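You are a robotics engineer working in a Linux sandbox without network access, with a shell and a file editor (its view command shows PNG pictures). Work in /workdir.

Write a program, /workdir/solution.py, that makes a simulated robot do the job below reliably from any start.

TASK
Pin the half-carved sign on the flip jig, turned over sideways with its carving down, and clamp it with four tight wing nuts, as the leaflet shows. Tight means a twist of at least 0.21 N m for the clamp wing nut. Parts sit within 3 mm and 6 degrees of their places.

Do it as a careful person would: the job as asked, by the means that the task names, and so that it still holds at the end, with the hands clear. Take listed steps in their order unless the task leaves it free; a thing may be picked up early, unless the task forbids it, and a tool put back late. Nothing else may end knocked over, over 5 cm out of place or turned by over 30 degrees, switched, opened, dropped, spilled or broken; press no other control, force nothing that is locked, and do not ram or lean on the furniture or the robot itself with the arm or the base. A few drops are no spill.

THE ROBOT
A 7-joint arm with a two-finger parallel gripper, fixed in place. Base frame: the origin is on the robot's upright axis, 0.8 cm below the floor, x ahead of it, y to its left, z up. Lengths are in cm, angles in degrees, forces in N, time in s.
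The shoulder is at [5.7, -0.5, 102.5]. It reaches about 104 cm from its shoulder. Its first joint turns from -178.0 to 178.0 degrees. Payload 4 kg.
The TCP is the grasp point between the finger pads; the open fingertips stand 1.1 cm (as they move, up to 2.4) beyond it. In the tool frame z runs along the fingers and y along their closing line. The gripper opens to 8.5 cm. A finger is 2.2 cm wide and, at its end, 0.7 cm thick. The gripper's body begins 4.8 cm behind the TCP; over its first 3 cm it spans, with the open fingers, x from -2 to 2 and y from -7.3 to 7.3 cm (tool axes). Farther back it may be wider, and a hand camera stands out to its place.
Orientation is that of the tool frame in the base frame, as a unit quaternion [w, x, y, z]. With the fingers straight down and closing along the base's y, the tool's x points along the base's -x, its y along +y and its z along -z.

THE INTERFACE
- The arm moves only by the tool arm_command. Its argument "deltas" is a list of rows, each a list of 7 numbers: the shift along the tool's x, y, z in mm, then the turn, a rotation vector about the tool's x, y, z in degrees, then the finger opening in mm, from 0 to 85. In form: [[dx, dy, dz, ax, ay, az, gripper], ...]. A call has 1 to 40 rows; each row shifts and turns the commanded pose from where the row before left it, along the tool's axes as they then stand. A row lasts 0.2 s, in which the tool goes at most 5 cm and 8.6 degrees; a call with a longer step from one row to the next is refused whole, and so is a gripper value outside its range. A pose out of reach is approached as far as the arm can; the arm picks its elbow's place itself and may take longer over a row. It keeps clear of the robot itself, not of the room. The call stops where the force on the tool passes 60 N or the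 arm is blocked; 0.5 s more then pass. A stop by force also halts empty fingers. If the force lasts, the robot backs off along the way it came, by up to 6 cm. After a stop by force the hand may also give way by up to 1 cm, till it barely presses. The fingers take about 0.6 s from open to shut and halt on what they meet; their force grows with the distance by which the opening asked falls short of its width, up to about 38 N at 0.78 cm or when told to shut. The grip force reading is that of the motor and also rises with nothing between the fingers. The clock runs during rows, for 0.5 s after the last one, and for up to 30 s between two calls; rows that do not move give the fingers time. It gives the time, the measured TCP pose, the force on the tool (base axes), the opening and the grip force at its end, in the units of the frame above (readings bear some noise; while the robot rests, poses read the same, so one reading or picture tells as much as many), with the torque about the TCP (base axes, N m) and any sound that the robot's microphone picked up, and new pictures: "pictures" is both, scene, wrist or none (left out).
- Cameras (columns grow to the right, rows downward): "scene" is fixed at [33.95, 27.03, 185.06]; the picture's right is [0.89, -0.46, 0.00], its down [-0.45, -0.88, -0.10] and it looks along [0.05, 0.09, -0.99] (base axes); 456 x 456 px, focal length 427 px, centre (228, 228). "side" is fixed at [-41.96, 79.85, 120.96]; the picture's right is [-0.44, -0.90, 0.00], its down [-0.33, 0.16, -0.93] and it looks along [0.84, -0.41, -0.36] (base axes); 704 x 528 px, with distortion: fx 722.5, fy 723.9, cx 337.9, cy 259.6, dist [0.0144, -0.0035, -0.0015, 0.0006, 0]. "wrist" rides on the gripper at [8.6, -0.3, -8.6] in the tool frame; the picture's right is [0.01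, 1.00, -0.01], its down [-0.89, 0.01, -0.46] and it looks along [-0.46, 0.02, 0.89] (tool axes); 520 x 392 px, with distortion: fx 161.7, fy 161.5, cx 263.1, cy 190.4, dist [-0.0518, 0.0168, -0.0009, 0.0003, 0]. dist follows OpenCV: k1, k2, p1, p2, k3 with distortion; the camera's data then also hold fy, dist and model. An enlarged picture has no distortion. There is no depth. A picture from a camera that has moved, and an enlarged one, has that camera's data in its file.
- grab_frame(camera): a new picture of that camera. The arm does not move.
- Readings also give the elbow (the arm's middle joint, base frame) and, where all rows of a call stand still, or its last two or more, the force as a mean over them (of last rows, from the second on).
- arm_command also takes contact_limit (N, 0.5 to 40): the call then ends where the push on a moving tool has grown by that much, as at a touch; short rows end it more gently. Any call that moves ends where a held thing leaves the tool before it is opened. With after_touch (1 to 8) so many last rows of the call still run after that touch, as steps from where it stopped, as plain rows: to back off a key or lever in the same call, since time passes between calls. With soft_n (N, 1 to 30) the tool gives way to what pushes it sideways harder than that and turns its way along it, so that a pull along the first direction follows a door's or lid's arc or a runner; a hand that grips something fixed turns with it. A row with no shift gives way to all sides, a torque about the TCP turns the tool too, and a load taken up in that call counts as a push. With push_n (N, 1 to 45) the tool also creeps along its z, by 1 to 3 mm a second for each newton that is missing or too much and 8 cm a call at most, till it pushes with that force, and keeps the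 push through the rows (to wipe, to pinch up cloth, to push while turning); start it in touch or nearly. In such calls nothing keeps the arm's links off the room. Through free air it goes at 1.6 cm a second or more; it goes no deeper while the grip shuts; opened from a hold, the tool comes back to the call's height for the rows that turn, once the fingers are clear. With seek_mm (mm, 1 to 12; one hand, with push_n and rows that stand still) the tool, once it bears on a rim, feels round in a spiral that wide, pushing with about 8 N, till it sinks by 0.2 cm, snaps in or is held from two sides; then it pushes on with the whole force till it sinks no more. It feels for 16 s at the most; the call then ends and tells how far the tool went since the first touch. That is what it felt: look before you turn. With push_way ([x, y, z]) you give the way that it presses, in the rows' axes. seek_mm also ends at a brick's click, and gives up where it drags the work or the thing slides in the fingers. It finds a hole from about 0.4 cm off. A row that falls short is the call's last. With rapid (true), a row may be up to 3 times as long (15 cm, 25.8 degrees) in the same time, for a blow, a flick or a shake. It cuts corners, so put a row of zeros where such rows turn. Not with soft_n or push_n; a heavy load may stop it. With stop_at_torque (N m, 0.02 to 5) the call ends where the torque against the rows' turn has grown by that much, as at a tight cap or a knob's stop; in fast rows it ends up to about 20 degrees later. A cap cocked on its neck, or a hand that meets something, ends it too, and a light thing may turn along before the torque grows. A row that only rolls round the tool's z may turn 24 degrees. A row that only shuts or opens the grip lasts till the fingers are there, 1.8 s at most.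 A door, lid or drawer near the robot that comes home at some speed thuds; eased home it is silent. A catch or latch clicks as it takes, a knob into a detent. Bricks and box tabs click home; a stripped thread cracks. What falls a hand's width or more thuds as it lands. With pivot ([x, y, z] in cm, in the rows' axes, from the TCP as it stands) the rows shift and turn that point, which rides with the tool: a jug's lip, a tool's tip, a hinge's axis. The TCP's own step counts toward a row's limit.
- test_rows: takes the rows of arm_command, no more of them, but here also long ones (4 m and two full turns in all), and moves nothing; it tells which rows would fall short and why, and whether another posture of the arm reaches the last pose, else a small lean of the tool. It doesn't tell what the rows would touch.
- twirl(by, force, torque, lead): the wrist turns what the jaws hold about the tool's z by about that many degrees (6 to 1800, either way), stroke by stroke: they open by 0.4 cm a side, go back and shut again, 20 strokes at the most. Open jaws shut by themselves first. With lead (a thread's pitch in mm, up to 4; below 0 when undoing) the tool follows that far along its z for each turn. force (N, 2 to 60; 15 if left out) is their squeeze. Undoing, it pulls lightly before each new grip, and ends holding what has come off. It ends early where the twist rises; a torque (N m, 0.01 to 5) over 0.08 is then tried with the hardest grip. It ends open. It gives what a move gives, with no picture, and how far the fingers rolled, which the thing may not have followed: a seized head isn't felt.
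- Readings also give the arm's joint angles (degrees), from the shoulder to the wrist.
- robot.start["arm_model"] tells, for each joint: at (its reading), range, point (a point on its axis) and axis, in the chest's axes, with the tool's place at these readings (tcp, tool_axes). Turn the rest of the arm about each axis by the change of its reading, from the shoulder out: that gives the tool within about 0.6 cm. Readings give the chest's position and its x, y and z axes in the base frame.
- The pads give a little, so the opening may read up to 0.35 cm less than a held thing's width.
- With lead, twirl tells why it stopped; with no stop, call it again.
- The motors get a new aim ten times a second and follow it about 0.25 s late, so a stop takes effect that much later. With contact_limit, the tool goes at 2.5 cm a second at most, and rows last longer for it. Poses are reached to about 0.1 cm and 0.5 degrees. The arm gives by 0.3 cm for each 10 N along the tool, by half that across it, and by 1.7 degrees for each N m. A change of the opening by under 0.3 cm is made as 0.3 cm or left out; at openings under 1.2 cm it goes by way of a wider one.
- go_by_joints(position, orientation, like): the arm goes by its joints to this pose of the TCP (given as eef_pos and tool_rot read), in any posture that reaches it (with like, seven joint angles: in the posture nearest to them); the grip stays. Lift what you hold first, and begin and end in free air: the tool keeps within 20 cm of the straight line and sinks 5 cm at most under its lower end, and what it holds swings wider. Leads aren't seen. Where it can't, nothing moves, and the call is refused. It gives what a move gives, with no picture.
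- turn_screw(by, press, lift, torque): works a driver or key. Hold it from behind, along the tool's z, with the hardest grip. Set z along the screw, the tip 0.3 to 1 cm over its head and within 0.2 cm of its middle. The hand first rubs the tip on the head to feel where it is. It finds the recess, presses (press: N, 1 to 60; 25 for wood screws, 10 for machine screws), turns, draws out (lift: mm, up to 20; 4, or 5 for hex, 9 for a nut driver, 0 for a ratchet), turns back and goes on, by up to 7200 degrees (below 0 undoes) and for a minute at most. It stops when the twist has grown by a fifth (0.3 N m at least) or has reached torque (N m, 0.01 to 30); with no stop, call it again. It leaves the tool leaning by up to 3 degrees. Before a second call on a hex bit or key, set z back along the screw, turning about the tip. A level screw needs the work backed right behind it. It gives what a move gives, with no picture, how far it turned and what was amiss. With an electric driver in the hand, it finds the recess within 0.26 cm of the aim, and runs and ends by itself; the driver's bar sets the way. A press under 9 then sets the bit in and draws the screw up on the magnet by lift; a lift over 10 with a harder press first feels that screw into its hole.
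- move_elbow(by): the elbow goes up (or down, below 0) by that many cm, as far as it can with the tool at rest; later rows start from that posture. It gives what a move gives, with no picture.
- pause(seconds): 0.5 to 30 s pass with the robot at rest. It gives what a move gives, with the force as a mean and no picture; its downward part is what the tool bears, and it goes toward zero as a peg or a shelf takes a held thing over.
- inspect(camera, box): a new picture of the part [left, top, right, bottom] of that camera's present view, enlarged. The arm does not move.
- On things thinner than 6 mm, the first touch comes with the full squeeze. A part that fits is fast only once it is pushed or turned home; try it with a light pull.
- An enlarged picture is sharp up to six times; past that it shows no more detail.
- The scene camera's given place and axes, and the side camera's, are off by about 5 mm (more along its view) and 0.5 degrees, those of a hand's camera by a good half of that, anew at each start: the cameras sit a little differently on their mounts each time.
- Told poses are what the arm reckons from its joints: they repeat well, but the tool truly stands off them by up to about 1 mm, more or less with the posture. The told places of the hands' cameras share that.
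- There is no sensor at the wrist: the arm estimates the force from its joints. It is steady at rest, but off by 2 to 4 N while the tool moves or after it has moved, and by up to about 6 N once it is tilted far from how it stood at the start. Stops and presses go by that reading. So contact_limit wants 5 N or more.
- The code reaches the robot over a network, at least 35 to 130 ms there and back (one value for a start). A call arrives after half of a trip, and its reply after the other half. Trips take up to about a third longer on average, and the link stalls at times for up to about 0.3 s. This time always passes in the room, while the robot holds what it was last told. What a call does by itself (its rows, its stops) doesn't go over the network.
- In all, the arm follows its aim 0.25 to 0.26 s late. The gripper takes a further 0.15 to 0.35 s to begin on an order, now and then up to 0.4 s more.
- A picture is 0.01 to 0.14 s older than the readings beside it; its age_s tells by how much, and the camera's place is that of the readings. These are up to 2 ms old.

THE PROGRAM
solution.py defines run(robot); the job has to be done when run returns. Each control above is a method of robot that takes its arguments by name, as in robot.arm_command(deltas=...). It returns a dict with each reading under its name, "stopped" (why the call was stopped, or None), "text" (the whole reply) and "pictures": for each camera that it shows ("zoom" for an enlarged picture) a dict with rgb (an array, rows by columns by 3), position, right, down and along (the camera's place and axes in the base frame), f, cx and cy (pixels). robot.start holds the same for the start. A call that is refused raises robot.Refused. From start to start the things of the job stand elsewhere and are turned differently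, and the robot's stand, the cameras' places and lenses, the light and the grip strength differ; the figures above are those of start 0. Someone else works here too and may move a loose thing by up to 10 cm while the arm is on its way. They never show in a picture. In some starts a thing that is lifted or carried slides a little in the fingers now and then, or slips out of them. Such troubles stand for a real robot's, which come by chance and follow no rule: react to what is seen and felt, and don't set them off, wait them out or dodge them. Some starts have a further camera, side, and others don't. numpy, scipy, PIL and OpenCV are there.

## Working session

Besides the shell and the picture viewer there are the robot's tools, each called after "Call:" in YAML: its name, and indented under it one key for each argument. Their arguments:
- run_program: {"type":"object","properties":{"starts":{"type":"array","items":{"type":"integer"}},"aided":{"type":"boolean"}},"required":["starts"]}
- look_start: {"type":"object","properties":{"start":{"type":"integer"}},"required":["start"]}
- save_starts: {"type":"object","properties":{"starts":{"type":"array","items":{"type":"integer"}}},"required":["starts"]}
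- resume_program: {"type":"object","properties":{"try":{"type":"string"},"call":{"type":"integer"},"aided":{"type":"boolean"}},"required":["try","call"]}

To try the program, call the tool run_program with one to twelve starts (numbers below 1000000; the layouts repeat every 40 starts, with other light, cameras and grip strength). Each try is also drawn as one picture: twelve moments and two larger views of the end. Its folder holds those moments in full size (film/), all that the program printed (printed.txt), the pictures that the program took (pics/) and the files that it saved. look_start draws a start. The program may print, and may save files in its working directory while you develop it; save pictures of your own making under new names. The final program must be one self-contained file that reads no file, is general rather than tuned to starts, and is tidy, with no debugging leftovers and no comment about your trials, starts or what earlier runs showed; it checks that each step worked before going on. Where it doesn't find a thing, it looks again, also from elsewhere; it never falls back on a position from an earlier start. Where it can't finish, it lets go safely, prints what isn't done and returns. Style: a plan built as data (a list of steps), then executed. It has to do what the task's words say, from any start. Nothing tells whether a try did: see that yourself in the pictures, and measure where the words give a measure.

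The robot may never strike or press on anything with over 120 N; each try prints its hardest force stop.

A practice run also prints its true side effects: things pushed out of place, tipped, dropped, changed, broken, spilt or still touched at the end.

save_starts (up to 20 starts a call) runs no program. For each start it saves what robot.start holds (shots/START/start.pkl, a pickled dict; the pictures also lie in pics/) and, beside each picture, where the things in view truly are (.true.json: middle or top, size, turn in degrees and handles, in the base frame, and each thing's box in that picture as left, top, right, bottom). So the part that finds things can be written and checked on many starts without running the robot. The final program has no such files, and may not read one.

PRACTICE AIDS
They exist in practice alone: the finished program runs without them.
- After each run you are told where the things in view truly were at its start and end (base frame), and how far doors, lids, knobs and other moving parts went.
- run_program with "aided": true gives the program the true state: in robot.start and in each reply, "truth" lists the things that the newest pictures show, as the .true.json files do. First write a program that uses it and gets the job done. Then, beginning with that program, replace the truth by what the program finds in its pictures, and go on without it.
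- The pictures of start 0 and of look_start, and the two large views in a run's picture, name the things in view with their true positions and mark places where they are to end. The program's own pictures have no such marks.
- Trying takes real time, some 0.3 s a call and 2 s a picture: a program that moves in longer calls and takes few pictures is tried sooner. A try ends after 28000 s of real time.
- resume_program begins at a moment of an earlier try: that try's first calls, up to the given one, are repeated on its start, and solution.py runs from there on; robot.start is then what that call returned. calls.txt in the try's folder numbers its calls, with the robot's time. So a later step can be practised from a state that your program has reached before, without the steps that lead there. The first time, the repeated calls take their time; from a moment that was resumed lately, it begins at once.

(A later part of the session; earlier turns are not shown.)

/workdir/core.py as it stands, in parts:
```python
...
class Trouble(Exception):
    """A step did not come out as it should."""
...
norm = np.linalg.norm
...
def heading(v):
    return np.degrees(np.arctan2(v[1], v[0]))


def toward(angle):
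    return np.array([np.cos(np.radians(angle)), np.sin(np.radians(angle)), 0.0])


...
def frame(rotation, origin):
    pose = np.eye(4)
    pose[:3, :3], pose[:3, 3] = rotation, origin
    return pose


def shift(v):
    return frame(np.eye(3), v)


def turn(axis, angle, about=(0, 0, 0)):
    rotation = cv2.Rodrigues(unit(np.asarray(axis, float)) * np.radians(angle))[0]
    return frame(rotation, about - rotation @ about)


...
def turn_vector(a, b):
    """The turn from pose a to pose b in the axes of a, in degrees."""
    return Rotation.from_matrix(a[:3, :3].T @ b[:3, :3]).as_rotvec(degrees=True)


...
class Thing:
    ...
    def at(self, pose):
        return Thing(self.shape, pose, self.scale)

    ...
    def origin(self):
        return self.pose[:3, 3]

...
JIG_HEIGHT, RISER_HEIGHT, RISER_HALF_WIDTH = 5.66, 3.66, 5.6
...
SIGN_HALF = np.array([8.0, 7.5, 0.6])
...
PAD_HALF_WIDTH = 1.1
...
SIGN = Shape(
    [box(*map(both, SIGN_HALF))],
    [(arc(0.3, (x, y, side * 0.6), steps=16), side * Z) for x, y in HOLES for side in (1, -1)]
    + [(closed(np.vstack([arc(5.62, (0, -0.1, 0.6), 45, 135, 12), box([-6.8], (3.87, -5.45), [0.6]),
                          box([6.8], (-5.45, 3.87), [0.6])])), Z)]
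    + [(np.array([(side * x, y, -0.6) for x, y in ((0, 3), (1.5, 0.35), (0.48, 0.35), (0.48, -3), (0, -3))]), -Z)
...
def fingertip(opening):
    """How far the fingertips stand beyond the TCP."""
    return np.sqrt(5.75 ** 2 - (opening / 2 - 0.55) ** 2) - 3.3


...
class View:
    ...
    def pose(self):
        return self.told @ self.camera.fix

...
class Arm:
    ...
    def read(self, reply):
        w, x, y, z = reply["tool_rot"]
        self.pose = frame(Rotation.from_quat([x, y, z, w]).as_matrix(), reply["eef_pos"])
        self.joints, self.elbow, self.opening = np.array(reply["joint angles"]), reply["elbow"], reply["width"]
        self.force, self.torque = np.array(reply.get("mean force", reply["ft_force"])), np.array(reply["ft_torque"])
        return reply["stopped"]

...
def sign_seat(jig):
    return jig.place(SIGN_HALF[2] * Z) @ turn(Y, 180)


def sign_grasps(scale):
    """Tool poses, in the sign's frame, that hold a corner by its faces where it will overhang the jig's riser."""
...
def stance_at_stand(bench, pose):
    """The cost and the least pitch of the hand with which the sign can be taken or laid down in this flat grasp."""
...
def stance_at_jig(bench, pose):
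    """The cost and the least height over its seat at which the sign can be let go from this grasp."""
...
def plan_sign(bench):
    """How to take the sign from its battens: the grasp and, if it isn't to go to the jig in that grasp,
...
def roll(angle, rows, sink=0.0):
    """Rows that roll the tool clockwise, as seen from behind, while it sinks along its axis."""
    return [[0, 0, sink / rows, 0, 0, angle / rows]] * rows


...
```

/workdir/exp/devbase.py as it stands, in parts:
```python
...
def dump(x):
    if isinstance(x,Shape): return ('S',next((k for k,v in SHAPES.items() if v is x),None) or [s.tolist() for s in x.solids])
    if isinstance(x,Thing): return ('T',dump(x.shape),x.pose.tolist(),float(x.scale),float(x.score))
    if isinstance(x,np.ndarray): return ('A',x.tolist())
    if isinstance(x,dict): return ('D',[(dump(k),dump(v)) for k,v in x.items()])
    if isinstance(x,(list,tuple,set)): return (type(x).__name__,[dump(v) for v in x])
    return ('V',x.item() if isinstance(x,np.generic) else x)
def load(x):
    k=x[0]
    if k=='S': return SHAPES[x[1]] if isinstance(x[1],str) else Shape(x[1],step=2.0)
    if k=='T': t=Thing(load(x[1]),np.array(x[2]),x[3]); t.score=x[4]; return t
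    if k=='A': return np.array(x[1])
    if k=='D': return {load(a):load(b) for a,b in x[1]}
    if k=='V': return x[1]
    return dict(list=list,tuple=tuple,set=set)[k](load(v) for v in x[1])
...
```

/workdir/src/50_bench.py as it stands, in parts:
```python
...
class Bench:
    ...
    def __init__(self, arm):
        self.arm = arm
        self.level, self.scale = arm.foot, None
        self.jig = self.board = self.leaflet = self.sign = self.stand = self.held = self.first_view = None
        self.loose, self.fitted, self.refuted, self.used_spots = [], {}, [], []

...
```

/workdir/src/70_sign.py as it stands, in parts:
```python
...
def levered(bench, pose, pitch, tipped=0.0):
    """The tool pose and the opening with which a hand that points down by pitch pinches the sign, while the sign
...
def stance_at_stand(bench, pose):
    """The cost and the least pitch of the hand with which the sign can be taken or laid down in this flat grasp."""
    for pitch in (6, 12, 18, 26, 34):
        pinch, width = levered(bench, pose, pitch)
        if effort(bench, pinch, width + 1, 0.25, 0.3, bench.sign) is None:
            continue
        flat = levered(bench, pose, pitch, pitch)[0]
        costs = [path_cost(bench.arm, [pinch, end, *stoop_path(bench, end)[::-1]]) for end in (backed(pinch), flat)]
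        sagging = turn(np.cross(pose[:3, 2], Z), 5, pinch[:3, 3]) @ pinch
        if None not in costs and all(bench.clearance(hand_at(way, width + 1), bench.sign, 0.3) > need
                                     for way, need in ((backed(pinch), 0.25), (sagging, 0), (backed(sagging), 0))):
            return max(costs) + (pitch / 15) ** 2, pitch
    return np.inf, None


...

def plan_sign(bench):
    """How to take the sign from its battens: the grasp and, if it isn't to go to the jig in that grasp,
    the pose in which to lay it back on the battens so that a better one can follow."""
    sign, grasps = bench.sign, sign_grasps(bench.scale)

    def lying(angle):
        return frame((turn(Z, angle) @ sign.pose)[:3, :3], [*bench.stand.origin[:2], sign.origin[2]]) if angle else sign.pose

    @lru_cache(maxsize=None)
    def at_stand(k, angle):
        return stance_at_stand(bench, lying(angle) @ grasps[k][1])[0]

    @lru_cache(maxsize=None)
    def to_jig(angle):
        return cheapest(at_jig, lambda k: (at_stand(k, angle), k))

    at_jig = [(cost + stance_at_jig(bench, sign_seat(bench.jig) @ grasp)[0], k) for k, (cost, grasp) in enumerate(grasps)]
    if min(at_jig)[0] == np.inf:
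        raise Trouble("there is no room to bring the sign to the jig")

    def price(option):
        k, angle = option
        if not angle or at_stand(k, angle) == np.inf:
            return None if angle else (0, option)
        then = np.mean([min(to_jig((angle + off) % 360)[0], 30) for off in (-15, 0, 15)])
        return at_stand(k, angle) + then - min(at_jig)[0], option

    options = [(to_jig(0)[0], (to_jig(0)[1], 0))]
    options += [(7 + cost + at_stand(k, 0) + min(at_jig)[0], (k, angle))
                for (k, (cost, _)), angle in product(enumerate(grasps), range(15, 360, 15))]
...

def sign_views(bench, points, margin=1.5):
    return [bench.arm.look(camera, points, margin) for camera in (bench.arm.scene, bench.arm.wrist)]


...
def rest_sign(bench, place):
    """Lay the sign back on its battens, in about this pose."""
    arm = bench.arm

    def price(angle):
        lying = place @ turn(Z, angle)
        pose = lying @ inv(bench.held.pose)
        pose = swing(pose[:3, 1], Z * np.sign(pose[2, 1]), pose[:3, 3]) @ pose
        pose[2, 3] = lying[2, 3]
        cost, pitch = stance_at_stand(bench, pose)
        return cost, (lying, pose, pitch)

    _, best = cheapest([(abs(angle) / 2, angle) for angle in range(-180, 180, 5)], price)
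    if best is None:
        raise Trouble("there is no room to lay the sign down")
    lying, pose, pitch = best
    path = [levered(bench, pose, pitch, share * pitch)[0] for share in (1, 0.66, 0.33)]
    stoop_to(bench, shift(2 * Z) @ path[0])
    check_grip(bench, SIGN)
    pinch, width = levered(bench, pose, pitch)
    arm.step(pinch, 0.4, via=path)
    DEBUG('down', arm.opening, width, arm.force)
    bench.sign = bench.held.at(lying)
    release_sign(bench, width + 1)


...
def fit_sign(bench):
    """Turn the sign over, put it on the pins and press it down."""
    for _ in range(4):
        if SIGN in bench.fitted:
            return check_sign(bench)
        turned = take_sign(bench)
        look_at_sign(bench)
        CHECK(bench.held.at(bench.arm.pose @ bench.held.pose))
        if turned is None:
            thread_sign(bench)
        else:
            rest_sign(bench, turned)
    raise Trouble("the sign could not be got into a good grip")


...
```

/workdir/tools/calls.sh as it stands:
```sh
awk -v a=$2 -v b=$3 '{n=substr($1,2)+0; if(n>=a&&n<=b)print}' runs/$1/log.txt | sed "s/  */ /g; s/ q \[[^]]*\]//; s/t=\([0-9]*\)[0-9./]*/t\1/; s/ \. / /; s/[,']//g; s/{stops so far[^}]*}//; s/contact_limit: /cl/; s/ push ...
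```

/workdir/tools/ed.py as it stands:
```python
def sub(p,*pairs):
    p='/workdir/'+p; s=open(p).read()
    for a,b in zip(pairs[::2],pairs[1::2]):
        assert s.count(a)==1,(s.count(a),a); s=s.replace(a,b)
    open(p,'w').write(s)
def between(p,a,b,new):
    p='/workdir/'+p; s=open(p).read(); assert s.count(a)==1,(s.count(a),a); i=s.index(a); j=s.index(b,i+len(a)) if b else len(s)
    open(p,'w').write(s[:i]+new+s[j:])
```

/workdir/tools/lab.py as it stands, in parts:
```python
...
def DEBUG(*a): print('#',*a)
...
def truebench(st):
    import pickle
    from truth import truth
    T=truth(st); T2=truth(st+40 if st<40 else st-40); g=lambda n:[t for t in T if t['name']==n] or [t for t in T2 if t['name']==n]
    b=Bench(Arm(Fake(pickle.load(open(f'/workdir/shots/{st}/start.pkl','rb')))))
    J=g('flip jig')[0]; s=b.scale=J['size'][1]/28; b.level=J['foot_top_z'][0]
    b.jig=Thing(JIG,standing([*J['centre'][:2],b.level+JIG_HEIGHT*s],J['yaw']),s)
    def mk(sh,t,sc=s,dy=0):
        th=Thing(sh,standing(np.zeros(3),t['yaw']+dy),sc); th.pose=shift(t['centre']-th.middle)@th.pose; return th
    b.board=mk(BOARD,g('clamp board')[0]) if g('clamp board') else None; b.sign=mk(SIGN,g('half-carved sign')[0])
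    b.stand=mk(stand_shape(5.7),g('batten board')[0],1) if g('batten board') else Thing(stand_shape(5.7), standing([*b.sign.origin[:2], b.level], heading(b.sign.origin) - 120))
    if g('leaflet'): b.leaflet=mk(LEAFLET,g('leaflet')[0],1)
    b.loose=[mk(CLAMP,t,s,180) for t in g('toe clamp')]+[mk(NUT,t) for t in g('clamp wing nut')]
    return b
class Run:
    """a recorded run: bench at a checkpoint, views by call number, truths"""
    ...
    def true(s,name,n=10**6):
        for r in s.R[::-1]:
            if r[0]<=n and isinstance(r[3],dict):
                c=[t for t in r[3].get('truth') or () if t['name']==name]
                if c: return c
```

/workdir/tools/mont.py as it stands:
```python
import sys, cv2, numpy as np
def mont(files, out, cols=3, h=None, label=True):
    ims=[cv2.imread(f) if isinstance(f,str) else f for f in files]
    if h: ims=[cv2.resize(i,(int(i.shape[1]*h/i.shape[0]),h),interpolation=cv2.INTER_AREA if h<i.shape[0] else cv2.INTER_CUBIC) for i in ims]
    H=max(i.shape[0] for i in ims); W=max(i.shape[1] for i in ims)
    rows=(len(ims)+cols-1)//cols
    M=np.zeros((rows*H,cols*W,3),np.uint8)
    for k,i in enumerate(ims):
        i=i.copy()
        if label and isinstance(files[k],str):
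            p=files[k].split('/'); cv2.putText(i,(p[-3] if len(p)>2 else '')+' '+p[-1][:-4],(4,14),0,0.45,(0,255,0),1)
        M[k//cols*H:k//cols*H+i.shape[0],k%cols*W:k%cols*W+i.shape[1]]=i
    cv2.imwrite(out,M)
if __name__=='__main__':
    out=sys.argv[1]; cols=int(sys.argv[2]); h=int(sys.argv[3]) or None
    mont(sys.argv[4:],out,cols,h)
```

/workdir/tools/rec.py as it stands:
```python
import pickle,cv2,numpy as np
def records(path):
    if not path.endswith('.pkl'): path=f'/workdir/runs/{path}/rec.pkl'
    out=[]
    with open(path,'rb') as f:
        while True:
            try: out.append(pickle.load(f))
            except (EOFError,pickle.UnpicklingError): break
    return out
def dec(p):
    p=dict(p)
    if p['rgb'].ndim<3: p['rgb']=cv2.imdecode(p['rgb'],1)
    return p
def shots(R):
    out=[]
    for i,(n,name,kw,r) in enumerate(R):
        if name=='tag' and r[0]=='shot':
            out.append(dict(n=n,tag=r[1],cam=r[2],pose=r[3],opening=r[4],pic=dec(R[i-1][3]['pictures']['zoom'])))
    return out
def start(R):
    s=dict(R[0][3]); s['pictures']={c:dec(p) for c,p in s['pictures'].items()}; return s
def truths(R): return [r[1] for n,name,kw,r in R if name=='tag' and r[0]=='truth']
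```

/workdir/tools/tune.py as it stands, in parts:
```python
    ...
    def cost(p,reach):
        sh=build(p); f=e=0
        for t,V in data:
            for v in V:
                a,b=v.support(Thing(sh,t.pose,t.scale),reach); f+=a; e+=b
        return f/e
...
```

```bash
cd /workdir && cat > /tmp/q5.py <<'EOF'
exec(open('/workdir/tools/lab.py').read())
from multiprocessing import Pool
def job(a):
    name,n=a
    R=Run(name,n); b=R.b; t=time.time()
    g,turned=plan_sign(b); t=time.time()-t
    G=sign_grasps(b.scale); k=[i for i,(c,x) in enumerate(G) if np.allclose(x,g)][0]
    S=R.true('batten board',n)[0]
    s=f"{name} {n} sign {b.sign.origin[:2].round(1)} yaw {heading(b.sign.pose[:3,0]):.0f} stand {b.stand.origin[:2].round(1)} {heading(b.stand.pose[:3,0]):.0f} (true {S['centre'][:2]} {S['yaw']}) k={k} cost {stance_at_stand(b,b.sign.pose@g)[0]:.1f} t={t:.0f}"
    if turned is not None: s+=f" -> yaw {heading(turned[:3,0]):.0f}"
    return s
J=[]
for name in ('035_start20','035_start22','035_start25','035_start24'):
    J+=[(name,int(l[1:l.index(']')])) for l in open(f'runs/{name}/log.txt') if '# STATE stand' in l][:6]
with Pool(6) as p:
    for s in p.map(job,J): print(s)
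EOF
nproc; OMP_NUM_THREADS=1 OPENBLAS_NUM_THREADS=1 python3 /tmp/q5.py
```

```text
2
035_start20 130 sign [19.  50.5] yaw -100 stand [17.4 52.9] 164 (true [17.5, 52.9] -16.0) k=12 cost 5.4 t=7 -> yaw -115
035_start20 167 sign [17.6 53.1] yaw -115 stand [17.5 52.9] 164 (true [17.5, 52.9] -16.0) k=15 cost 5.4 t=11 -> yaw -145
035_start20 204 sign [17.8 52.9] yaw -145 stand [17.5 52.8] 164 (true [17.5, 52.9] -16.0) k=18 cost 8.6 t=8 -> yaw -25
035_start20 239 sign [17.3 53.9] yaw -26 stand [17.5 52.8] 164 (true [17.5, 52.9] -16.0) k=20 cost 5.5 t=3
035_start22 157 sign [ 5.6 65.3] yaw 166 stand [ 7.2 64.3] 156 (true [8.1, 65.0] -23.0) k=34 cost 4.6 t=12 -> yaw -134
035_start22 188 sign [ 7.1 64.2] yaw -134 stand [ 7.5 64.7] 157 (true [8.1, 65.0] -23.0) k=34 cost 1.9 t=9 -> yaw 166
035_start22 219 sign [ 7.3 65.5] yaw 166 stand [ 7.3 64.7] 156 (true [8.1, 65.0] -23.0) k=34 cost 4.4 t=10 -> yaw -134
035_start22 252 sign [ 7.2 64.6] yaw -134 stand [ 7.1 64.4] 156 (true [8.1, 65.0] -23.0) k=34 cost 2.0 t=7 -> yaw 166
035_start22 296 sign [ 6.9 65. ] yaw 166 stand [ 7.4 64.7] 156 (true [8.1, 65.0] -23.0) k=34 cost 4.6 t=11 -> yaw -134
035_start22 327 sign [ 7.3 64.7] yaw -134 stand [ 7.5 64.7] 157 (true [8.1, 65.0] -23.0) k=34 cost 1.9 t=7 -> yaw 166
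035_start25 162 sign [47.3 59.1] yaw 43 stand [47.6 60.1] 94 (true [47.7, 60.6] -86.0) k=24 cost 0.9 t=8 -> yaw 58
035_start25 193 sign [47.6 60.3] yaw 57 stand [47.5 60.4] 94 (true [47.7, 60.6] -86.0) k=24 cost 0.9 t=8 -> yaw 42
035_start25 224 sign [47.6 60.5] yaw 42 stand [47.6 60.1] 94 (true [47.7, 60.6] -86.0) k=24 cost 0.4 t=8 -> yaw 57
035_start25 255 sign [47.7 60.3] yaw 56 stand [47.2 60.4] 94 (true [47.7, 60.6] -86.0) k=25 cost 0.5 t=7 -> yaw 71
035_start25 299 sign [47.3 60.5] yaw 71 stand [47.6 60.1] 95 (true [47.7, 60.6] -86.0) k=24 cost 1.1 t=5 -> yaw 41
035_start25 330 sign [47.8 60.1] yaw 40 stand [46.8 60. ] 94 (true [47.7, 60.6] -86.0) k=24 cost 0.8 t=5 -> yaw 55
035_start24 174 sign [ 9.3 54.7] yaw 80 stand [ 8.  55.1] 157 (true [8.5, 55.3] -23.0) k=42 cost 5.9 t=5 -> yaw 110
035_start24 209 sign [ 7.2 55.6] yaw 111 stand [ 8.  55.2] 158 (true [8.5, 55.3] -23.0) k=40 cost 8.8 t=5 -> yaw -9
035_start24 249 sign [ 8.2 55.8] yaw -9 stand [ 8.  55.1] 158 (true [8.6, 55.3] -23.0) k=18 cost 5.5 t=2
```

```bash
cd /workdir && cat > /tmp/q6.py <<'EOF'
exec(open('/workdir/tools/lab.py').read())
from multiprocessing import Pool
import pickle
def job(name):
    n=[int(l[1:l.index(']')]) for l in open(f'runs/{name}/log.txt') if '# STATE stand' in l][0]
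    R=Run(name,n); b=R.b; t=time.time(); sign=b.sign
    G=sign_grasps(b.scale)
    J=[c+stance_at_jig(b,sign_seat(b.jig)@g)[0] for c,g in G]
    lying=lambda a: frame((turn(Z,a)@sign.pose)[:3,:3],[*b.stand.origin[:2],sign.origin[2]])
    T=[[stance_at_stand(b,lying(a)@g) for a in range(0,360,15)] for c,g in G]
    s=f"{name} t={time.time()-t:.0f} yaw {heading(sign.pose[:3,0]):.0f}\n"
    for k in range(len(G)):
        if J[k]<np.inf or k%6 in(4,5):
            s+=f"{k:2d} {J[k]:4.1f} "+''.join({None:'.',6:'1',12:'2',18:'3',26:'4',34:'5'}[p] for c,p in T[k])+('\n' if s.count('|')%4==3 else '')+'|'
    return s
with Pool(2) as p:
    for s in p.map(job,[f'035_start{k}' for k in (20,22,24,25,28,29)]): print(s)
EOF
OMP_NUM_THREADS=1 OPENBLAS_NUM_THREADS=1 python3 /tmp/q6.py
```

```text
035_start20 t=15 yaw -100
 4  inf ..............5333......| 5  inf .................5433...|10  inf ..............5.......45|11  inf .5...............5......
|16  inf 33.....................5|17  inf ....................423.|20  3.6 ....45..................|21 13.4 ....45..............5...
|22  inf ......5.................|23 13.9 ...455..................|28  inf ...........533..........|29  inf ........423.............
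|34  inf ..................5.....|35  inf ...............455......|36 10.6 ...5433.................|37 11.3 ...5333.................
|38 11.6 ....5333................|40  inf ..5333..................|41  inf .....5423...............|46  inf ..5.......45............
|47 17.1 .....5.......5..........|
035_start22 t=17 yaw 166
 4  inf 325...................53| 5  inf .5334...................|10  inf ....445.................|11  inf .......4...4............
|16  inf .......4325.............|17  inf ....4325................|22  inf ............45..3.......|23  inf .........445............
|28  inf ...................4325.|29  inf ................4325....|34  inf 4...3...................|35  inf .....................445
|36  7.3 ............432.........|37  8.5 ...........43345........|38  7.6 ............5434........|39  8.2 .............432........
|40 15.4 ..........5322..........|41  inf .............5334.......|46  inf ................445.....|47  inf ...................4...4
|
035_start24 t=15 yaw 80
 4  inf ....544.......5.........| 5  inf .......44...............|10  inf ...........4555.........|11  inf .............45555......
|16  inf ............544.........|17  inf .........544........5...|18  4.5 ..................555...|22  inf ...................5555.
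|23  inf ................45555...|28  inf 544.....................|29  inf ........5............544|34  inf .......5555.............
|35  inf ....45555...............|40  inf ..5.............544.....|41  inf ...................44...|46  inf 555....................4
|47  inf .55555..................|
035_start25 t=12 yaw 43
 4  inf ....5222................| 5  inf .......2222.............|10  inf ..........445...........|11  inf .............5..........
|16  inf ............42222.......|17  inf ..........2222..........|18  1.2 .................55.....|19  3.4 ..................5.....
|20  1.5 ................55......|21  2.1 ................55......|22 11.3 ..................5.....|23 11.8 ...............445......
|28  inf 42222...................|29  inf 22....................22|34  inf ......5.................|35  inf ...445..................
|37  3.3 .................2222...|40 11.0 ................5222....|41  inf ...................2222.|46  inf 5.....................44
|47  inf .5......................|
035_start28 t=13 yaw 21
 4  inf ........544.............| 5  inf ..........544...........|10  inf ........................|11  inf ..........5..........4..
|16  inf ................544.....|17  inf .............543........|22  inf ..4.....................|23  inf ....................5...
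|24  1.3 ...544..................|25  3.3 ...544........3.........|26  2.2 ..544........4..........|27  4.0 ..544...................
|28  inf ....544.................|29  inf .543....................|34  inf ..............4.........|35  inf ........5...............
|40  inf ....................544.|41  inf 4......................4|42  5.0 ........................|46 13.2 ........................
|47  inf .........4..............|
035_start29 t=13 yaw 115
 4  inf 222...................32| 5  inf .22223..................|10  inf .....55.................|11  inf .2......5...............
|16  inf ......32222.............|17  inf ...522225...............|18  5.7 .....2......5...........|19  6.5 ............5...........
|22  inf ......3......5..........|23  inf ...5......55............|28  inf ..................32222.|29  inf ...............522225...
|34  inf .5................3.....|35  inf ...............5......55|36  0.8 ...........42222........|37  2.7 ...........22224........
|38 10.8 ............22224.......|40  inf ..........32222.........|41  inf .............22223......|46  inf .................55.....
|47  inf .............2......5...|
```

```bash
cd /workdir && grep -il "left the\|has left\|leaves" runs/*/log.txt | head -20; grep -h "doesn't hold\|doesn't lie in the fingers" runs/*/printed.txt | sort | uniq -c; grep -l "doesn't hold\|doesn't lie in the fingers" runs/*/printed.txt; python3 - <<'EOF'
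import glob,re,numpy as np
for d in sorted(glob.glob('runs/0[23]*')):
    try: L=open(d+'/log.txt').read()
    except: continue
    o=[]
    for m in re.finditer(r'\[(\d+)\] # sign \[.*?\] moved \[(.*?)\] \[(.*?)\]',L):
        v=np.array(m[2].split(),float); r=np.array(m[3].split(),float)
        if np.abs(v).max()>.7 or np.abs(r).max()>4: o.append(f"{m[1]}:{v}{r[2]}")
    if o: print(d,*o)
EOF
```

```text
runs/019_start0/log.txt
runs/019_start10/log.txt
runs/019_start19/log.txt
runs/019_start45/log.txt
runs/019_start56/log.txt
runs/020_start2/log.txt
runs/022_start19/log.txt
runs/023_start19/log.txt
runs/024_start19/log.txt
runs/025_start16/log.txt
runs/025_start5/log.txt
runs/026_start0/log.txt
runs/026_start16/log.txt
runs/026_start2/log.txt
runs/026_start7/log.txt
runs/027_start1/log.txt
runs/027_start10/log.txt
runs/027_start17/log.txt
runs/027_start3/log.txt
runs/027_start4/log.txt
      4 put in pin 1: the hand doesn't hold the part
      6 put in pin 2: the hand doesn't hold the part
runs/025_start0/printed.txt
runs/028_start1/printed.txt
runs/028_start15/printed.txt
runs/031_start89/printed.txt
runs/032_start97/printed.txt
runs/020_start10 175:[ 1.  -0.2  0.8]0.07
runs/020_start3 166:[ 0.36 -0.41  1.05]2.17
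runs/026_start2 165:[ 0.86 -0.24  1.02]1.52 171:[-0.64  0.15  0.77]0.23
runs/028_start9 253:[ 0.49 -0.15  0.22]-4.32
runs/035_start20 257:[-0.19  0.25  0.76]0.8
runs/035_start28 170:[-0.8   0.21 -0.68]-5.07
runs/035_start29 196:[-1.03 -0.07 -0.65]6.61
```

```bash
cd /workdir && grep -ioh ".\{25\}\(left the\|has left\|leaves\).\{20\}" runs/*/log.txt | sed 's/[0-9]\+/N/g' | sort | uniq -c | sort -rn | head; grep -il "left the tool" runs/*/log.txt; bash tools/calls.sh 035_start20 245 266 150; bash tools/calls.sh 035_start21 198 203 150;  bash tools/calls.sh 035_start21 388 391 150; bash tools/calls.sh 035_start29 660 672 150; bash tools/calls.sh 035_start29 939 944 150
```

```text
    149 in row N: the held thing left the tool; the commanded
runs/019_start0/log.txt
runs/019_start10/log.txt
runs/019_start19/log.txt
runs/019_start45/log.txt
runs/019_start56/log.txt
runs/020_start2/log.txt
runs/022_start19/log.txt
runs/023_start19/log.txt
runs/024_start19/log.txt
runs/025_start16/log.txt
runs/025_start5/log.txt
runs/026_start0/log.txt
runs/026_start16/log.txt
runs/026_start2/log.txt
runs/026_start7/log.txt
runs/027_start1/log.txt
runs/027_start10/log.txt
runs/027_start17/log.txt
runs/027_start3/log.txt
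runs/027_start4/log.txt
runs/027_start44/log.txt
runs/027_start47/log.txt
runs/027_start56/log.txt
runs/027_start7/log.txt
runs/028_start14/log.txt
runs/028_start19/log.txt
runs/028_start4/log.txt
runs/028_start47/log.txt
runs/028_start9/log.txt
runs/030_start1/log.txt
runs/030_start18/log.txt
runs/030_start2/log.txt
runs/030_start50/log.txt
runs/030_start6/log.txt
runs/031_start80/log.txt
runs/031_start81/log.txt
runs/031_start82/log.txt
runs/031_start83/log.txt
runs/031_start85/log.txt
runs/031_start86/log.txt
runs/031_start87/log.txt
runs/031_start88/log.txt
runs/031_start89/log.txt
runs/031_start90/log.txt
runs/032_start122/log.txt
runs/032_start84/log.txt
runs/032_start89/log.txt
runs/032_start92/log.txt
runs/032_start93/log.txt
runs/032_start95/log.txt
runs/032_start96/log.txt
runs/032_start97/log.txt
runs/032_start98/log.txt
runs/032_start99/log.txt
runs/033_start87/log.txt
runs/034_start87/log.txt
runs/035_start20/log.txt
runs/035_start21/log.txt
runs/035_start22/log.txt
runs/035_start23/log.txt
runs/035_start24/log.txt
runs/035_start25/log.txt
runs/035_start27/log.txt
runs/035_start28/log.txt
runs/035_start29/log.txt
runs/035_start50/log.txt
[245] # plan 34 True [-0.04 0.04 -0.02]
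[245] # CHECK sign sc=0.82 tilt0 ERR [-0.04 0.01 -0.04] 0
[246] arm 13 {cl7} t496 [23.16 42.5 82.17] F [1.0 0.8 0.8] M [-0.04 0.06 0.16] w 4.08 
[247] arm 9 {cl7} t498 [21.72 45.04 80.24] F [2.0 0.6 -1.0] M [0.1 0.14 0.01] w 4.08 
[248] arm 2 t500 [21.78 45.06 80.74] F [2.3 -1.6 5.5] M [1.19 0.71 0.04] w 2.64 
[248] # pinch 2.64 3.1
[249] arm 25 t505 [20.35 47.35 91.23] F [1.0 1.6 -5.1] M [-0.05 0.12 -0.07] w 1.2 
[250] arm 2 t506 [20.6 46.97 91.79] F [0.3 1.4 -3.9] M [-0.24 0.1 0.03] w 1.2 
[252] # sign [0.85 0.76] moved [ 0.12 -0.23 -0.22] [ 0.13 0.74 -0.4 ] cam [-0.12 0.04 0.05] [-0.08 -0.11 -0.07]
[252] # CHECK sign sc=0.00 tilt32 ERR [-0.03 -0.04 0.14] -0
[253] arm 16 t510 [22.05 51.55 108.23] F [-0.5 -1.4 -3.3] M [0.11 -0.08 0.07] w 1.2 
[254] arm 10 t513 [32.75 46.95 108.27] F [-0.2 -0.7 -3.5] M [0.01 -0.07 0.09] w 1.2 
[255] arm 21 t518 [27.29 37.53 83.65] F [-0.1 -0.5 -1.3] M [-0.12 0.45 -0.09] w 1.2 
[257] # jig [0.76 0.7 ] [0.01 0.04 0. ]
[257] # sign [0.87 0.87] moved [-0.19 0.25 0.76] [ 0.08 -0.87 0.8 ] cam [ 0.1 -0.09 0.01] [-0.17 -0.06 0.01]
[258] arm 3 t524 [26.62 37.31 82.82] F [0.1 -0.8 -2.6] M [-0.04 0.38 0.03] w 1.2 
[259] arm 1 t525 [26.61 37.32 82.83] F [0.0 -0.4 -2.2] M [-0.06 0.42 -0.01] w 1.2 
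[260] arm 1 t525 [26.56 37.41 82.87] F [-0.2 -0.6 -2.1] M [-0.06 0.47 0.06] w 1.2 
[262] # jig [0.78 0.76] [ 0. -0. 0.]
[262] # sign [0.85 0.84] moved [ 0.01 0.03 -0.01] [-0.03 0.14 0.06] cam [ 0.05 -0.06 0.04] [-0.11 0.01 0.02]
[263] arm 2 t527 [26.61 37.35 82.31] F [0.9 -0.6 -2.4] M [-0.09 0.44 0.06] w 1.2 
[265] # jig [0.77 0.8 ] [-0. 0. 0.]
[265] # sign [0.85 0.8 ] moved [-0.01 -0.02 0. ] [ 0.05 -0.03 0. ] cam [ 0.04 -0.04 0.05] [-0.08 0.01 0.11]
[266] arm 1 t528 [26.6 37.36 82.33] F [1.0 -0.6 -2.4] M [-0.09 0.43 0.07] w 1.2 
[266] # lift 0.44 0
[198] # jig [0.84 0.59] [-0. -0. 0.]
[198] # sign [0.91 0.73] moved [ 0.01 -0. -0.01] [-0.07 0.01 0.02] cam [-0.16 0.16 -0.29] [-0.08 -0.25 -0.06]
[199] arm 1 t351 [54.84 24.93 82.72] F [-1.8 -0.7 -2.1] M [-0.45 -0.21 -0.18] w 1.15 
[199] # lift 1.86 0
[200] arm 8 {cl7} t353 [54.88 24.89 81.73] F [0.4 0.3 -1.6] M [-0.16 -0.34 -0.12] w 1.15 
[201] arm 2 t355 [54.84 24.93 81.82] F [-1.2 -0.3 1.5] M [-0.25 -0.45 -0.04] w 2.2 
[202] arm 6 t357 [55.49 21.61 82.01] F [-2.2 1.9 4.1] M [-0.32 -0.23 -0.26] w 2.2 
[203] arm 22 t362 [55.48 21.48 108.79] F [-1.0 0.6 0.1] M [-0.3 -0.25 0.04] w 2.2 
[388] arm 3 t639 [67.26 35.5 85.67] F [-0.4 2.1 0.1] M [-0.48 -0.14 0.23] w 2.85 
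[389] arm 2 t640 [67.21 35.44 85.1] F [0.0 1.0 1.1] M [-0.29 -0.23 0.16] w 2.85 
[390] arm 7 {push_n: 5} t642 [67.51 35.15 84.83] F [-1.3 -3.8 5.4] M [-0.3 -0.24 0.26] w 2.88 
[391] arm 22 {push_n: 5 pivot: [0.05737839538926437 -0.03292346382937694 2.597569378404046] stop_at_torque: 0.5} t650 [67.41 35.31 84.77] F [3.7 -6.3 
[391] # started [ 0.18 -0.12 -0.03]
[660] arm 16 {stop_at_torque: 0.3} t1103 [47.82 27.17 85.31] F [-0.1 0.0 -1.3] M [-0.25 -0.02 -0.09] w 1.57 
[661] arm 15 t1107 [47.84 27.06 85.23] F [1.3 -1.0 -1.1] M [0.07 0.08 0.0] w 4.23 
[662] arm 1 t1108 [47.82 27.1 85.25] F [1.3 -0.7 -1.3] M [0.01 0.08 0.03] w 4.23 
[663] arm 16 {stop_at_torque: 0.3} t1112 [47.81 27.09 85.18] F [-0.1 -0.1 -1.3] M [-0.2 -0.04 -0.09] w 1.44 
[664] arm 15 t1116 [47.87 27.13 85.21] F [-0.8 0.1 0.0] M [-0.05 -0.09 -0.03] w 4.23 
[665] arm 1 t1117 [47.84 27.19 85.2] F [-0.2 -0.4 0.1] M [0.04 -0.04 -0.02] w 4.23 
[666] arm 16 {stop_at_torque: 0.3} t1121 [47.95 27.23 85.16] F [-1.2 2.1 0.4] M [0.07 -0.21 -0.02] w 1.44 ! 13: the torque grew by the amount asked; t
[667] arm 3 t1122 [47.81 27.08 85.05] F [-0.7 0.8 0.7] M [-0.11 -0.17 0.01] w 1.47 ! 3: the held thing left the tool; the commanded pose is 
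[668] arm 2 t1123 [47.82 27.09 85.08] F [0.1 1.0 1.4] M [-0.05 -0.03 -0.01] w 1.5 
[669] arm 2 t1124 [47.77 27.18 85.06] F [-1.7 2.2 1.7] M [0.03 -0.08 -0.01] w 1.23 
[670] arm 5 {push_n: 10} t1126 [47.77 27.15 85.06] F [-1.7 3.1 8.8] M [-0.04 0.04 0.29] w 1.23 
[671] arm 5 {push_n: 14} t1128 [47.77 27.13 85.04] F [-3.5 2.8 13.2] M [-0.04 -0.14 0.32] w 1.29 
[672] arm 5 {push_n: 18} t1129 [47.76 27.12 85.04] F [-3.5 3.5 18.7] M [-0.02 -0.17 0.47] w 1.33 
[672] # twists [0. 0.34 0.36 0.52] 22 1.33 [-0.06 0.02 -0.01]
[939] arm 16 {stop_at_torque: 0.3} t1507 [65.9 34.42 85.1] F [-0.3 -1.3 -0.6] M [-0.04 -0.23 0.03] w 1.47 
[940] arm 15 t1511 [65.97 34.38 85.13] F [0.4 0.9 -0.2] M [-0.17 0.04 0.03] w 4.23 
[941] arm 1 t1512 [65.95 34.38 85.11] F [-0.1 1.4 -0.3] M [-0.24 -0.02 0.06] w 4.23 
[942] arm 16 {stop_at_torque: 0.3} t1516 [66.11 34.44 85.21] F [-1.1 0.8 0.2] M [-0.18 -0.08 0.07] w 1.47 ! 12: the torque grew by the amount asked; t
[943] arm 3 t1516 [66.09 34.44 85.1] F [-0.4 0.8 1.1] M [-0.08 -0.04 0.04] w 1.5 ! 2: the held thing left the tool; the commanded pose is 
[944] arm 4 t1518 [65.99 34.39 85.09] F [0.0 0.2 -0.2] M [-0.04 -0.01 0.05] w 1.5 
```

```bash
cd /workdir && cat > /tmp/q7.py <<'EOF'
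exec(open('/workdir/tools/lab.py').read())
from multiprocessing import Pool
import pickle
def job(name):
    n=[int(l[1:l.index(']')]) for l in open(f'runs/{name}/log.txt') if '# STATE stand' in l][0]
    R=Run(name,n); b=R.b; sign=b.sign
    G=sign_grasps(b.scale)
    J=[stance_at_jig(b,sign_seat(b.jig)@g) for c,g in G]
    lying=lambda a: frame((turn(Z,a)@sign.pose)[:3,:3],[*b.stand.origin[:2],sign.origin[2]])
    T=[[stance_at_stand(b,lying(a)@g) for c,g in G] for a in range(0,360,15)]
    flip=[[j for j,(_,h) in enumerate(G) if np.allclose(turn(Y,180)@g,h,atol=1e-6)][0] for _,g in G]
    return name,[c for c,_ in G],J,T,flip
names=[f'031_start{k}' for k in range(80,91)]+[f'032_start{k}' for k in range(91,100)]+[f'035_start{k}' for k in range(20,30)]
with Pool(2) as p: pickle.dump(p.map(job,names,1),open('/tmp/tables.pkl','wb'))
EOF
OMP_NUM_THREADS=1 OPENBLAS_NUM_THREADS=1 python3 /tmp/q7.py; cat > /tmp/q8.py <<'EOF'
import pickle,numpy as np
def solve(S,J,own,start):
    soft=(2*S+sum(np.minimum(np.roll(S.reshape(-1,24,48),d,1).reshape(S.shape),S+6) for d in(1,-1)))/4
    hand=J+own
    for _ in range(10):
        togo=(soft+hand).min(1); hand=np.minimum(J,4+(S+togo[:,None]).min(0))+own
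    a=start; route=[]
    for _ in range(12):
        k=(S[a]+hand).argmin()
        if S[a,k]+hand[k]==np.inf: return None
        route.append((a,k))
        if hand[k]==J[k]+own[k]: return route
        a=(S[:,k]+togo).argmin(); route.append((a,k))
    return route
for name,own,J,T,flip in pickle.load(open('/tmp/tables.pkl','rb')):
    own=np.array(own); L=np.array([l or 0 for c,l in J]); J=np.array([c for c,l in J])
    P=np.array([[p or 0 for c,p in r] for r in T]); S=np.array([[c for c,p in r] for r in T])-(P/15)**2+(P/14)**3
    s=name[4:]
    for S_,P_ in((S,P),(np.vstack([S,S[:,flip]]),np.vstack([P,P[:,flip]]))):
        R=[solve(S_,J,own,a) for a in range(24)]; ok=[r for r in R if r]
        s+=f" | none {24-len(ok)} hops {np.mean([len(r)//2 for r in ok]):.1f}/{max(len(r)//2 for r in ok)} p34 {sum(any(P_[x]==34 for x in r) for r in ok):2d} p26 {sum(any(P_[x]>=26 for x in r) for r in ok):2d} lift {np.mean([L[r[-1][1]] for r in ok]):.1f}"
    print(s)
EOF
python3 /tmp/q8.py
```

```text
start80 | none 0 hops 1.3/4 p34  0 p26 14 lift 0.9 | none 0 hops 1.3/4 p34  0 p26 14 lift 0.9
start81 | none 0 hops 0.4/1 p34  5 p26 10 lift 0.3 | none 0 hops 0.5/1 p34  3 p26  7 lift 0.3
start82 | none 0 hops 1.4/3 p34 12 p26 12 lift 0.9 | none 0 hops 1.2/3 p34 13 p26 13 lift 1.0
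start83 | none 0 hops 1.3/4 p34 12 p26 14 lift 1.3 | none 0 hops 1.3/4 p34  7 p26 14 lift 1.3
start84 | none 0 hops 0.7/2 p34  0 p26  8 lift 0.7 | none 0 hops 0.7/2 p34  0 p26  8 lift 0.7
start85 | none 0 hops 0.5/1 p34  8 p26 16 lift 1.2 | none 0 hops 0.5/1 p34  5 p26 16 lift 1.3
start86 | none 0 hops 1.2/3 p34  1 p26  2 lift 1.5 | none 0 hops 0.9/3 p34  6 p26  7 lift 1.4
start87 | none 0 hops 1.2/3 p34  0 p26 13 lift 0.9 | none 0 hops 1.2/3 p34  0 p26  3 lift 0.9
start88 | none 0 hops 0.7/2 p34  0 p26  2 lift 0.5 | none 0 hops 0.7/2 p34  0 p26  2 lift 0.5
start89 | none 0 hops 1.4/3 p34 13 p26 16 lift 1.6 | none 0 hops 1.3/3 p34  5 p26 16 lift 1.9
start90 | none 0 hops 0.6/1 p34  4 p26 24 lift 1.3 | none 0 hops 0.6/1 p34  3 p26 24 lift 1.3
start91 | none 2 hops 0.5/1 p34  5 p26 14 lift 0.8 | none 2 hops 0.5/1 p34  5 p26 14 lift 0.8
start92 | none 0 hops 0.8/2 p34  5 p26 11 lift 0.6 | none 0 hops 0.8/2 p34  6 p26 13 lift 0.5
start93 | none 0 hops 0.6/2 p34  1 p26  3 lift 0.6 | none 0 hops 0.6/2 p34  1 p26  3 lift 0.6
start94 | none 0 hops 1.0/2 p34  0 p26  7 lift 0.6 | none 0 hops 0.8/2 p34  0 p26  4 lift 0.7
start95 | none 0 hops 0.7/2 p34  1 p26 15 lift 1.7 | none 0 hops 0.6/1 p34  2 p26 16 lift 1.7
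start96 | none 0 hops 0.8/2 p34  2 p26 18 lift 0.4 | none 0 hops 0.8/2 p34  2 p26 15 lift 0.4
start97 | none 0 hops 0.5/1 p34  3 p26 13 lift 1.2 | none 0 hops 0.5/1 p34  2 p26 13 lift 1.2
start98 | none 0 hops 0.7/2 p34  0 p26  2 lift 0.9 | none 0 hops 0.5/1 p34  0 p26  5 lift 0.8
start99 | none 0 hops 1.1/3 p34 18 p26 24 lift 0.8 | none 0 hops 1.0/2 p34 16 p26 24 lift 1.0
start20 | none 0 hops 1.0/2 p34 16 p26 20 lift 2.0 | none 0 hops 0.8/2 p34 13 p26 20 lift 1.8
start21 | none 0 hops 2.0/4 p34  0 p26  0 lift 0.5 | none 0 hops 2.0/4 p34  0 p26  0 lift 0.5
start22 | none 0 hops 1.6/3 p34 12 p26 20 lift 1.9 | none 0 hops 1.3/3 p34  4 p26 20 lift 2.0
start23 | none 0 hops 1.7/4 p34  9 p26 24 lift 0.8 | none 0 hops 1.6/4 p34  2 p26 24 lift 1.0
start24 | none 0 hops 1.3/2 p34 24 p26 24 lift 0.7 | none 0 hops 1.1/2 p34 22 p26 24 lift 0.7
start25 | none 0 hops 1.7/4 p34  9 p26 12 lift 1.2 | none 0 hops 1.8/4 p34  0 p26 12 lift 1.1
start26 | none 12 hops 1.2/3 p34  8 p26 10 lift 1.9 | none 0 hops 2.3/5 p34 20 p26 22 lift 1.9
start27 | none 0 hops 0.8/2 p34  4 p26 18 lift 0.5 | none 0 hops 0.8/2 p34  3 p26 16 lift 0.5
start28 | none 12 hops 0.6/2 p34  5 p26 11 lift 0.9 | none 2 hops 1.0/2 p34 10 p26 21 lift 1.0
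start29 | none 0 hops 1.1/3 p34  0 p26  0 lift 1.0 | none 0 hops 1.1/3 p34  0 p26  0 lift 1.0
```

```bash
cd /workdir && python3 - <<'EOF'
exec(open('tools/ed.py').read())
between('src/70_sign.py','def sign_grasps(scale):','def levered(','''def sign_grasps(scale):
    """Tool poses, in the sign's frame, that hold it by its faces, each with a cost. Most hold a corner, where it
    will overhang the jig's riser; those that hold the middle of a side serve to turn it round on its battens."""
    grasps = []
    for x, y, up, slant in product((1, -1), (1, -1), (1, -1), range(5, 90, 10)):
        outward = toward(90 - slant)
        tip = np.array([RISER_HALF_WIDTH * scale + 0.35 + PAD_HALF_WIDTH * outward[1], 5.2 * scale, 0])
        if not 20 < slant < 80:
            tip = outward * min((SIGN_HALF[:2] * scale - 2) / outward[:2])
        inward = -outward * (x, y, 0)
        grasps.append((abs(slant - 47) / 15, frame(np.column_stack([np.cross(up * Z, inward), up * Z, inward]),
                                                   tip * (x, y, 0) - fingertip(1.2) * inward)))
    return grasps


''')
EOF
cp /tmp/tables.pkl /tmp/tables48.pkl; OMP_NUM_THREADS=1 OPENBLAS_NUM_THREADS=1 python3 /tmp/q7.py; sed -i 's/24,48/24,S.shape[1]/' /tmp/q8.py; python3 /tmp/q8.py; python3 - <<'EOF'
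import pickle,numpy as np
for name,own,J,T,flip in pickle.load(open('/tmp/tables.pkl','rb')):
    o=[(5+10*(k%9),round(float(c),1),round(float(l),1)) for k,(c,l) in enumerate(J) if l and k%9 in (0,1,8)]
    if o: print(name[9:],o,end='; ')
EOF
```

```text
start80 | none 0 hops 1.3/3 p34  0 p26 12 lift 1.0 | none 0 hops 1.2/3 p34  0 p26 16 lift 0.9
start81 | none 0 hops 0.4/1 p34  3 p26  9 lift 0.3 | none 0 hops 0.4/1 p34  2 p26  8 lift 0.4
start82 | none 0 hops 1.0/2 p34  8 p26 11 lift 0.7 | none 0 hops 1.0/2 p34  2 p26 11 lift 0.9
start83 | none 0 hops 1.1/3 p34  7 p26 10 lift 1.7 | none 0 hops 1.2/3 p34  2 p26 14 lift 1.4
start84 | none 0 hops 0.3/1 p34  0 p26  6 lift 0.9 | none 0 hops 0.3/1 p34  0 p26  6 lift 0.9
start85 | none 0 hops 0.2/1 p34  4 p26 13 lift 1.5 | none 0 hops 0.3/1 p34  3 p26 13 lift 1.4
start86 | none 0 hops 1.0/3 p34  3 p26  5 lift 1.4 | none 0 hops 0.8/2 p34  7 p26  9 lift 1.4
start87 | none 0 hops 0.7/2 p34  0 p26  5 lift 0.9 | none 0 hops 0.7/2 p34  0 p26  3 lift 0.9
start88 | none 0 hops 0.7/2 p34  0 p26  2 lift 0.5 | none 0 hops 0.7/2 p34  0 p26  2 lift 0.5
start89 | none 0 hops 1.1/3 p34 13 p26 15 lift 1.6 | none 0 hops 1.0/3 p34  5 p26 15 lift 1.8
start90 | none 0 hops 0.5/1 p34  3 p26 24 lift 1.4 | none 0 hops 0.5/1 p34  1 p26 24 lift 1.3
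start91 | none 0 hops 0.5/1 p34  7 p26 15 lift 0.7 | none 0 hops 0.5/1 p34  7 p26 16 lift 0.6
start92 | none 0 hops 0.8/2 p34  3 p26 12 lift 0.7 | none 0 hops 0.8/2 p34  3 p26 11 lift 0.5
start93 | none 0 hops 0.5/2 p34  0 p26  3 lift 0.7 | none 0 hops 0.5/2 p34  0 p26  3 lift 0.7
start94 | none 0 hops 0.8/2 p34  0 p26  6 lift 0.5 | none 0 hops 0.7/2 p34  0 p26  3 lift 0.7
start95 | none 0 hops 0.7/2 p34  1 p26 13 lift 1.8 | none 0 hops 0.6/1 p34  2 p26 16 lift 1.7
start96 | none 0 hops 0.8/2 p34  2 p26 18 lift 0.4 | none 0 hops 0.8/2 p34  2 p26 15 lift 0.4
start97 | none 0 hops 0.5/1 p34  3 p26 14 lift 1.1 | none 0 hops 0.5/1 p34  2 p26 14 lift 1.1
start98 | none 0 hops 0.7/2 p34  0 p26  2 lift 0.9 | none 0 hops 0.5/1 p34  0 p26  5 lift 0.8
start99 | none 0 hops 0.6/2 p34 17 p26 23 lift 1.1 | none 0 hops 0.6/1 p34 17 p26 23 lift 1.1
start20 | none 0 hops 0.9/2 p34 17 p26 20 lift 1.9 | none 0 hops 0.8/2 p34 12 p26 20 lift 1.7
start21 | none 0 hops 2.0/4 p34  0 p26  0 lift 0.5 | none 0 hops 2.0/4 p34  0 p26  0 lift 0.5
start22 | none 0 hops 1.0/2 p34 12 p26 18 lift 1.9 | none 0 hops 1.0/2 p34  9 p26 18 lift 1.9
start23 | none 0 hops 1.7/4 p34  9 p26 24 lift 0.8 | none 0 hops 1.4/3 p34  3 p26 24 lift 0.9
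start24 | none 0 hops 1.2/2 p34 24 p26 24 lift 0.7 | none 0 hops 1.0/2 p34 18 p26 24 lift 0.7
start25 | none 0 hops 2.1/5 p34  0 p26  2 lift 1.5 | none 0 hops 1.8/4 p34  0 p26 10 lift 1.1
start26 | none 0 hops 1.5/3 p34 20 p26 22 lift 2.0 | none 0 hops 1.5/3 p34 20 p26 22 lift 2.0
start27 | none 0 hops 0.8/2 p34  4 p26 15 lift 0.5 | none 0 hops 0.8/2 p34  3 p26 15 lift 0.5
start28 | none 0 hops 0.9/2 p34 17 p26 23 lift 0.9 | none 0 hops 0.8/2 p34 12 p26 23 lift 0.9
start29 | none 0 hops 1.1/3 p34  0 p26  1 lift 1.0 | none 0 hops 1.1/3 p34  0 p26  1 lift 1.0
81 [(85, 12.9, 2.3)]; 84 [(85, 9.6, 2.0), (85, 11.6, 2.0), (85, 14.1, 2.4)]; 85 [(85, 14.1, 2.3), (85, 11.2, 1.9)]; 87 [(85, 4.5, 0.7)]; 89 [(85, 11.8, 2.2)]; 90 [(85, 14.8, 2.2)]; 93 [(85, 3.4, 0.4), (85, 11.7, 2.2), (85, 14.5, 2.2)]; 99 [(85, 12.0, 2.2), (85, 12.8, 2.2)]; 21 [(85, 10.7, 2.1)]; 
```

```bash
cd /workdir && python3 - <<'EOF'
exec(open('tools/ed.py').read())
between('src/70_sign.py','def plan_sign(bench):','def sign_views(','''def plan_sign(bench):
    """How to take the sign from its battens: the grasp and, if it isn't to go to the jig in that grasp,
    the pose in which to lay it back on the battens, on the cheapest way to a better one."""
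    sign, (own, grasps) = bench.sign, zip(*sign_grasps(bench.scale))
    middle = [*bench.stand.origin[:2], sign.origin[2]]
    places = [sign.pose] + [frame((turn(Z, angle) @ sign.pose)[:3, :3], middle) for angle in range(15, 360, 15)]
    at_jig = np.array([stance_at_jig(bench, sign_seat(bench.jig) @ grasp)[0] for grasp in grasps])
    at_stand = np.array([[stance_at_stand(bench, place @ grasp)[0] for grasp in grasps] for place in places])
    thereabouts = np.mean([np.minimum(np.roll(at_stand, off, axis=0), at_stand + 6) for off in (-1, 0, 0, 1)], axis=0)
    regrasp = [4 + 6 * sum(norm(turn_vector(place, used)) < 8 for used in bench.used_turns) for place in places]
    onward = own + at_jig
    for _ in places:
        by_way_of = (at_stand + (regrasp + np.min(thereabouts + onward, axis=1))[:, None])[1:]
        onward = own + np.minimum(at_jig, by_way_of.min(axis=0))
    k = np.argmin(at_stand[0] + onward)
    if at_stand[0, k] + onward[k] == np.inf:
        raise Trouble("there is no room to bring the sign to the jig")
    DEBUG('route', k, at_stand[0, k], onward[k], 15 + 15 * by_way_of[:, k].argmin())
    return grasps[k], None if at_jig[k] <= by_way_of[:, k].min() else places[1 + by_way_of[:, k].argmin()]


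''')
sub('src/70_sign.py','(pitch / 15) ** 2, pitch','(pitch / 14) ** 3, pitch',
'''    bench.sign = bench.held.at(lying)
''','''    bench.sign = bench.held.at(lying)
    bench.used_turns.append(lying)
''',
'''    for _ in range(4):
        if SIGN in bench.fitted:''','''    for _ in range(9):
        if SIGN in bench.fitted:''')
sub('src/50_bench.py','self.loose, self.fitted, self.refuted, self.used_spots = [], {}, [], []','''self.loose, self.fitted = [], {}
        self.refuted, self.used_spots, self.used_turns = [], [], []''')
EOF
cat > /tmp/q9.py <<'EOF'
exec(open('/workdir/tools/lab.py').read())
from multiprocessing import Pool
def job(name):
    n=[int(l[1:l.index(']')]) for l in open(f'runs/{name}/log.txt') if '# STATE stand' in l][0]
    R=Run(name,n); b=R.b; out=[]; rng=np.random.default_rng(1); st=b.stand.pose
    globals()['DEBUG']=lambda *a: out.append(f"k{a[1]}/{5+10*(a[1]%9)} {a[2]:.1f}+{a[3]:.1f} {a[4]}")
    for _ in range(9):
        t=time.time(); g,turned=plan_sign(b); out[-1]+=f" p{stance_at_stand(b,b.sign.pose@g)[1]} t{time.time()-t:.0f}"
        if turned is None: break
        b.used_turns.append(turned); b.sign=b.sign.at(shift([*rng.normal(0,.4,2),0])@turned@turn(Z,rng.normal(0,1.5))); b.stand.pose=shift([*rng.normal(0,.25,2),0])@st
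    return name+' '+' | '.join(out)
with Pool(2) as p:
    for s in p.map(job,[f'035_start{k}' for k in range(20,30)],1): print(s)
EOF
OMP_NUM_THREADS=1 OPENBLAS_NUM_THREADS=1 python3 /tmp/q9.py
```

```text
035_start20 k22/45 6.1+70.8 315 p18 t18 | k31/45 17.8+29.0 120 p34 t21 | k58/45 5.6+10.6 15 p18 t21
035_start21 k40/45 2.8+18.6 300 p12 t14 | k61/75 3.8+9.0 315 p18 t14 | k58/45 1.1+0.9 345 p12 t15
035_start22 k47/25 8.0+53.3 60 p26 t27 | k26/85 5.6+38.8 135 p18 t25 | k58/45 6.0+7.3 15 p18 t22
035_start23 k57/35 2.6+19.6 315 p6 t18 | k31/45 6.9+2.8 15 p26 t18
035_start24 k19/15 19.0+61.6 225 p34 t18 | k17/85 6.8+34.8 45 p26 t17 | k31/45 14.7+4.5 30 p34 t16
035_start25 k43/75 1.1+19.8 330 p12 t12 | k60/65 1.5+10.3 315 p12 t12 | k57/35 1.0+3.3 345 p12 t12
035_start26 k6/65 10.2+30.7 345 p26 t20 | k3/35 6.3+7.5 345 p18 t23
035_start27 k47/25 4.4+22.8 165 p12 t17 | k31/45 4.8+1.8 105 p12 t19
035_start28 k43/75 17.7+26.4 45 p34 t15 | k41/55 10.2+2.2 15 p26 t16
035_start29 k70/75 15.2+12.4 195 p34 t15 | k58/45 1.2+0.8 15 p12 t16
```

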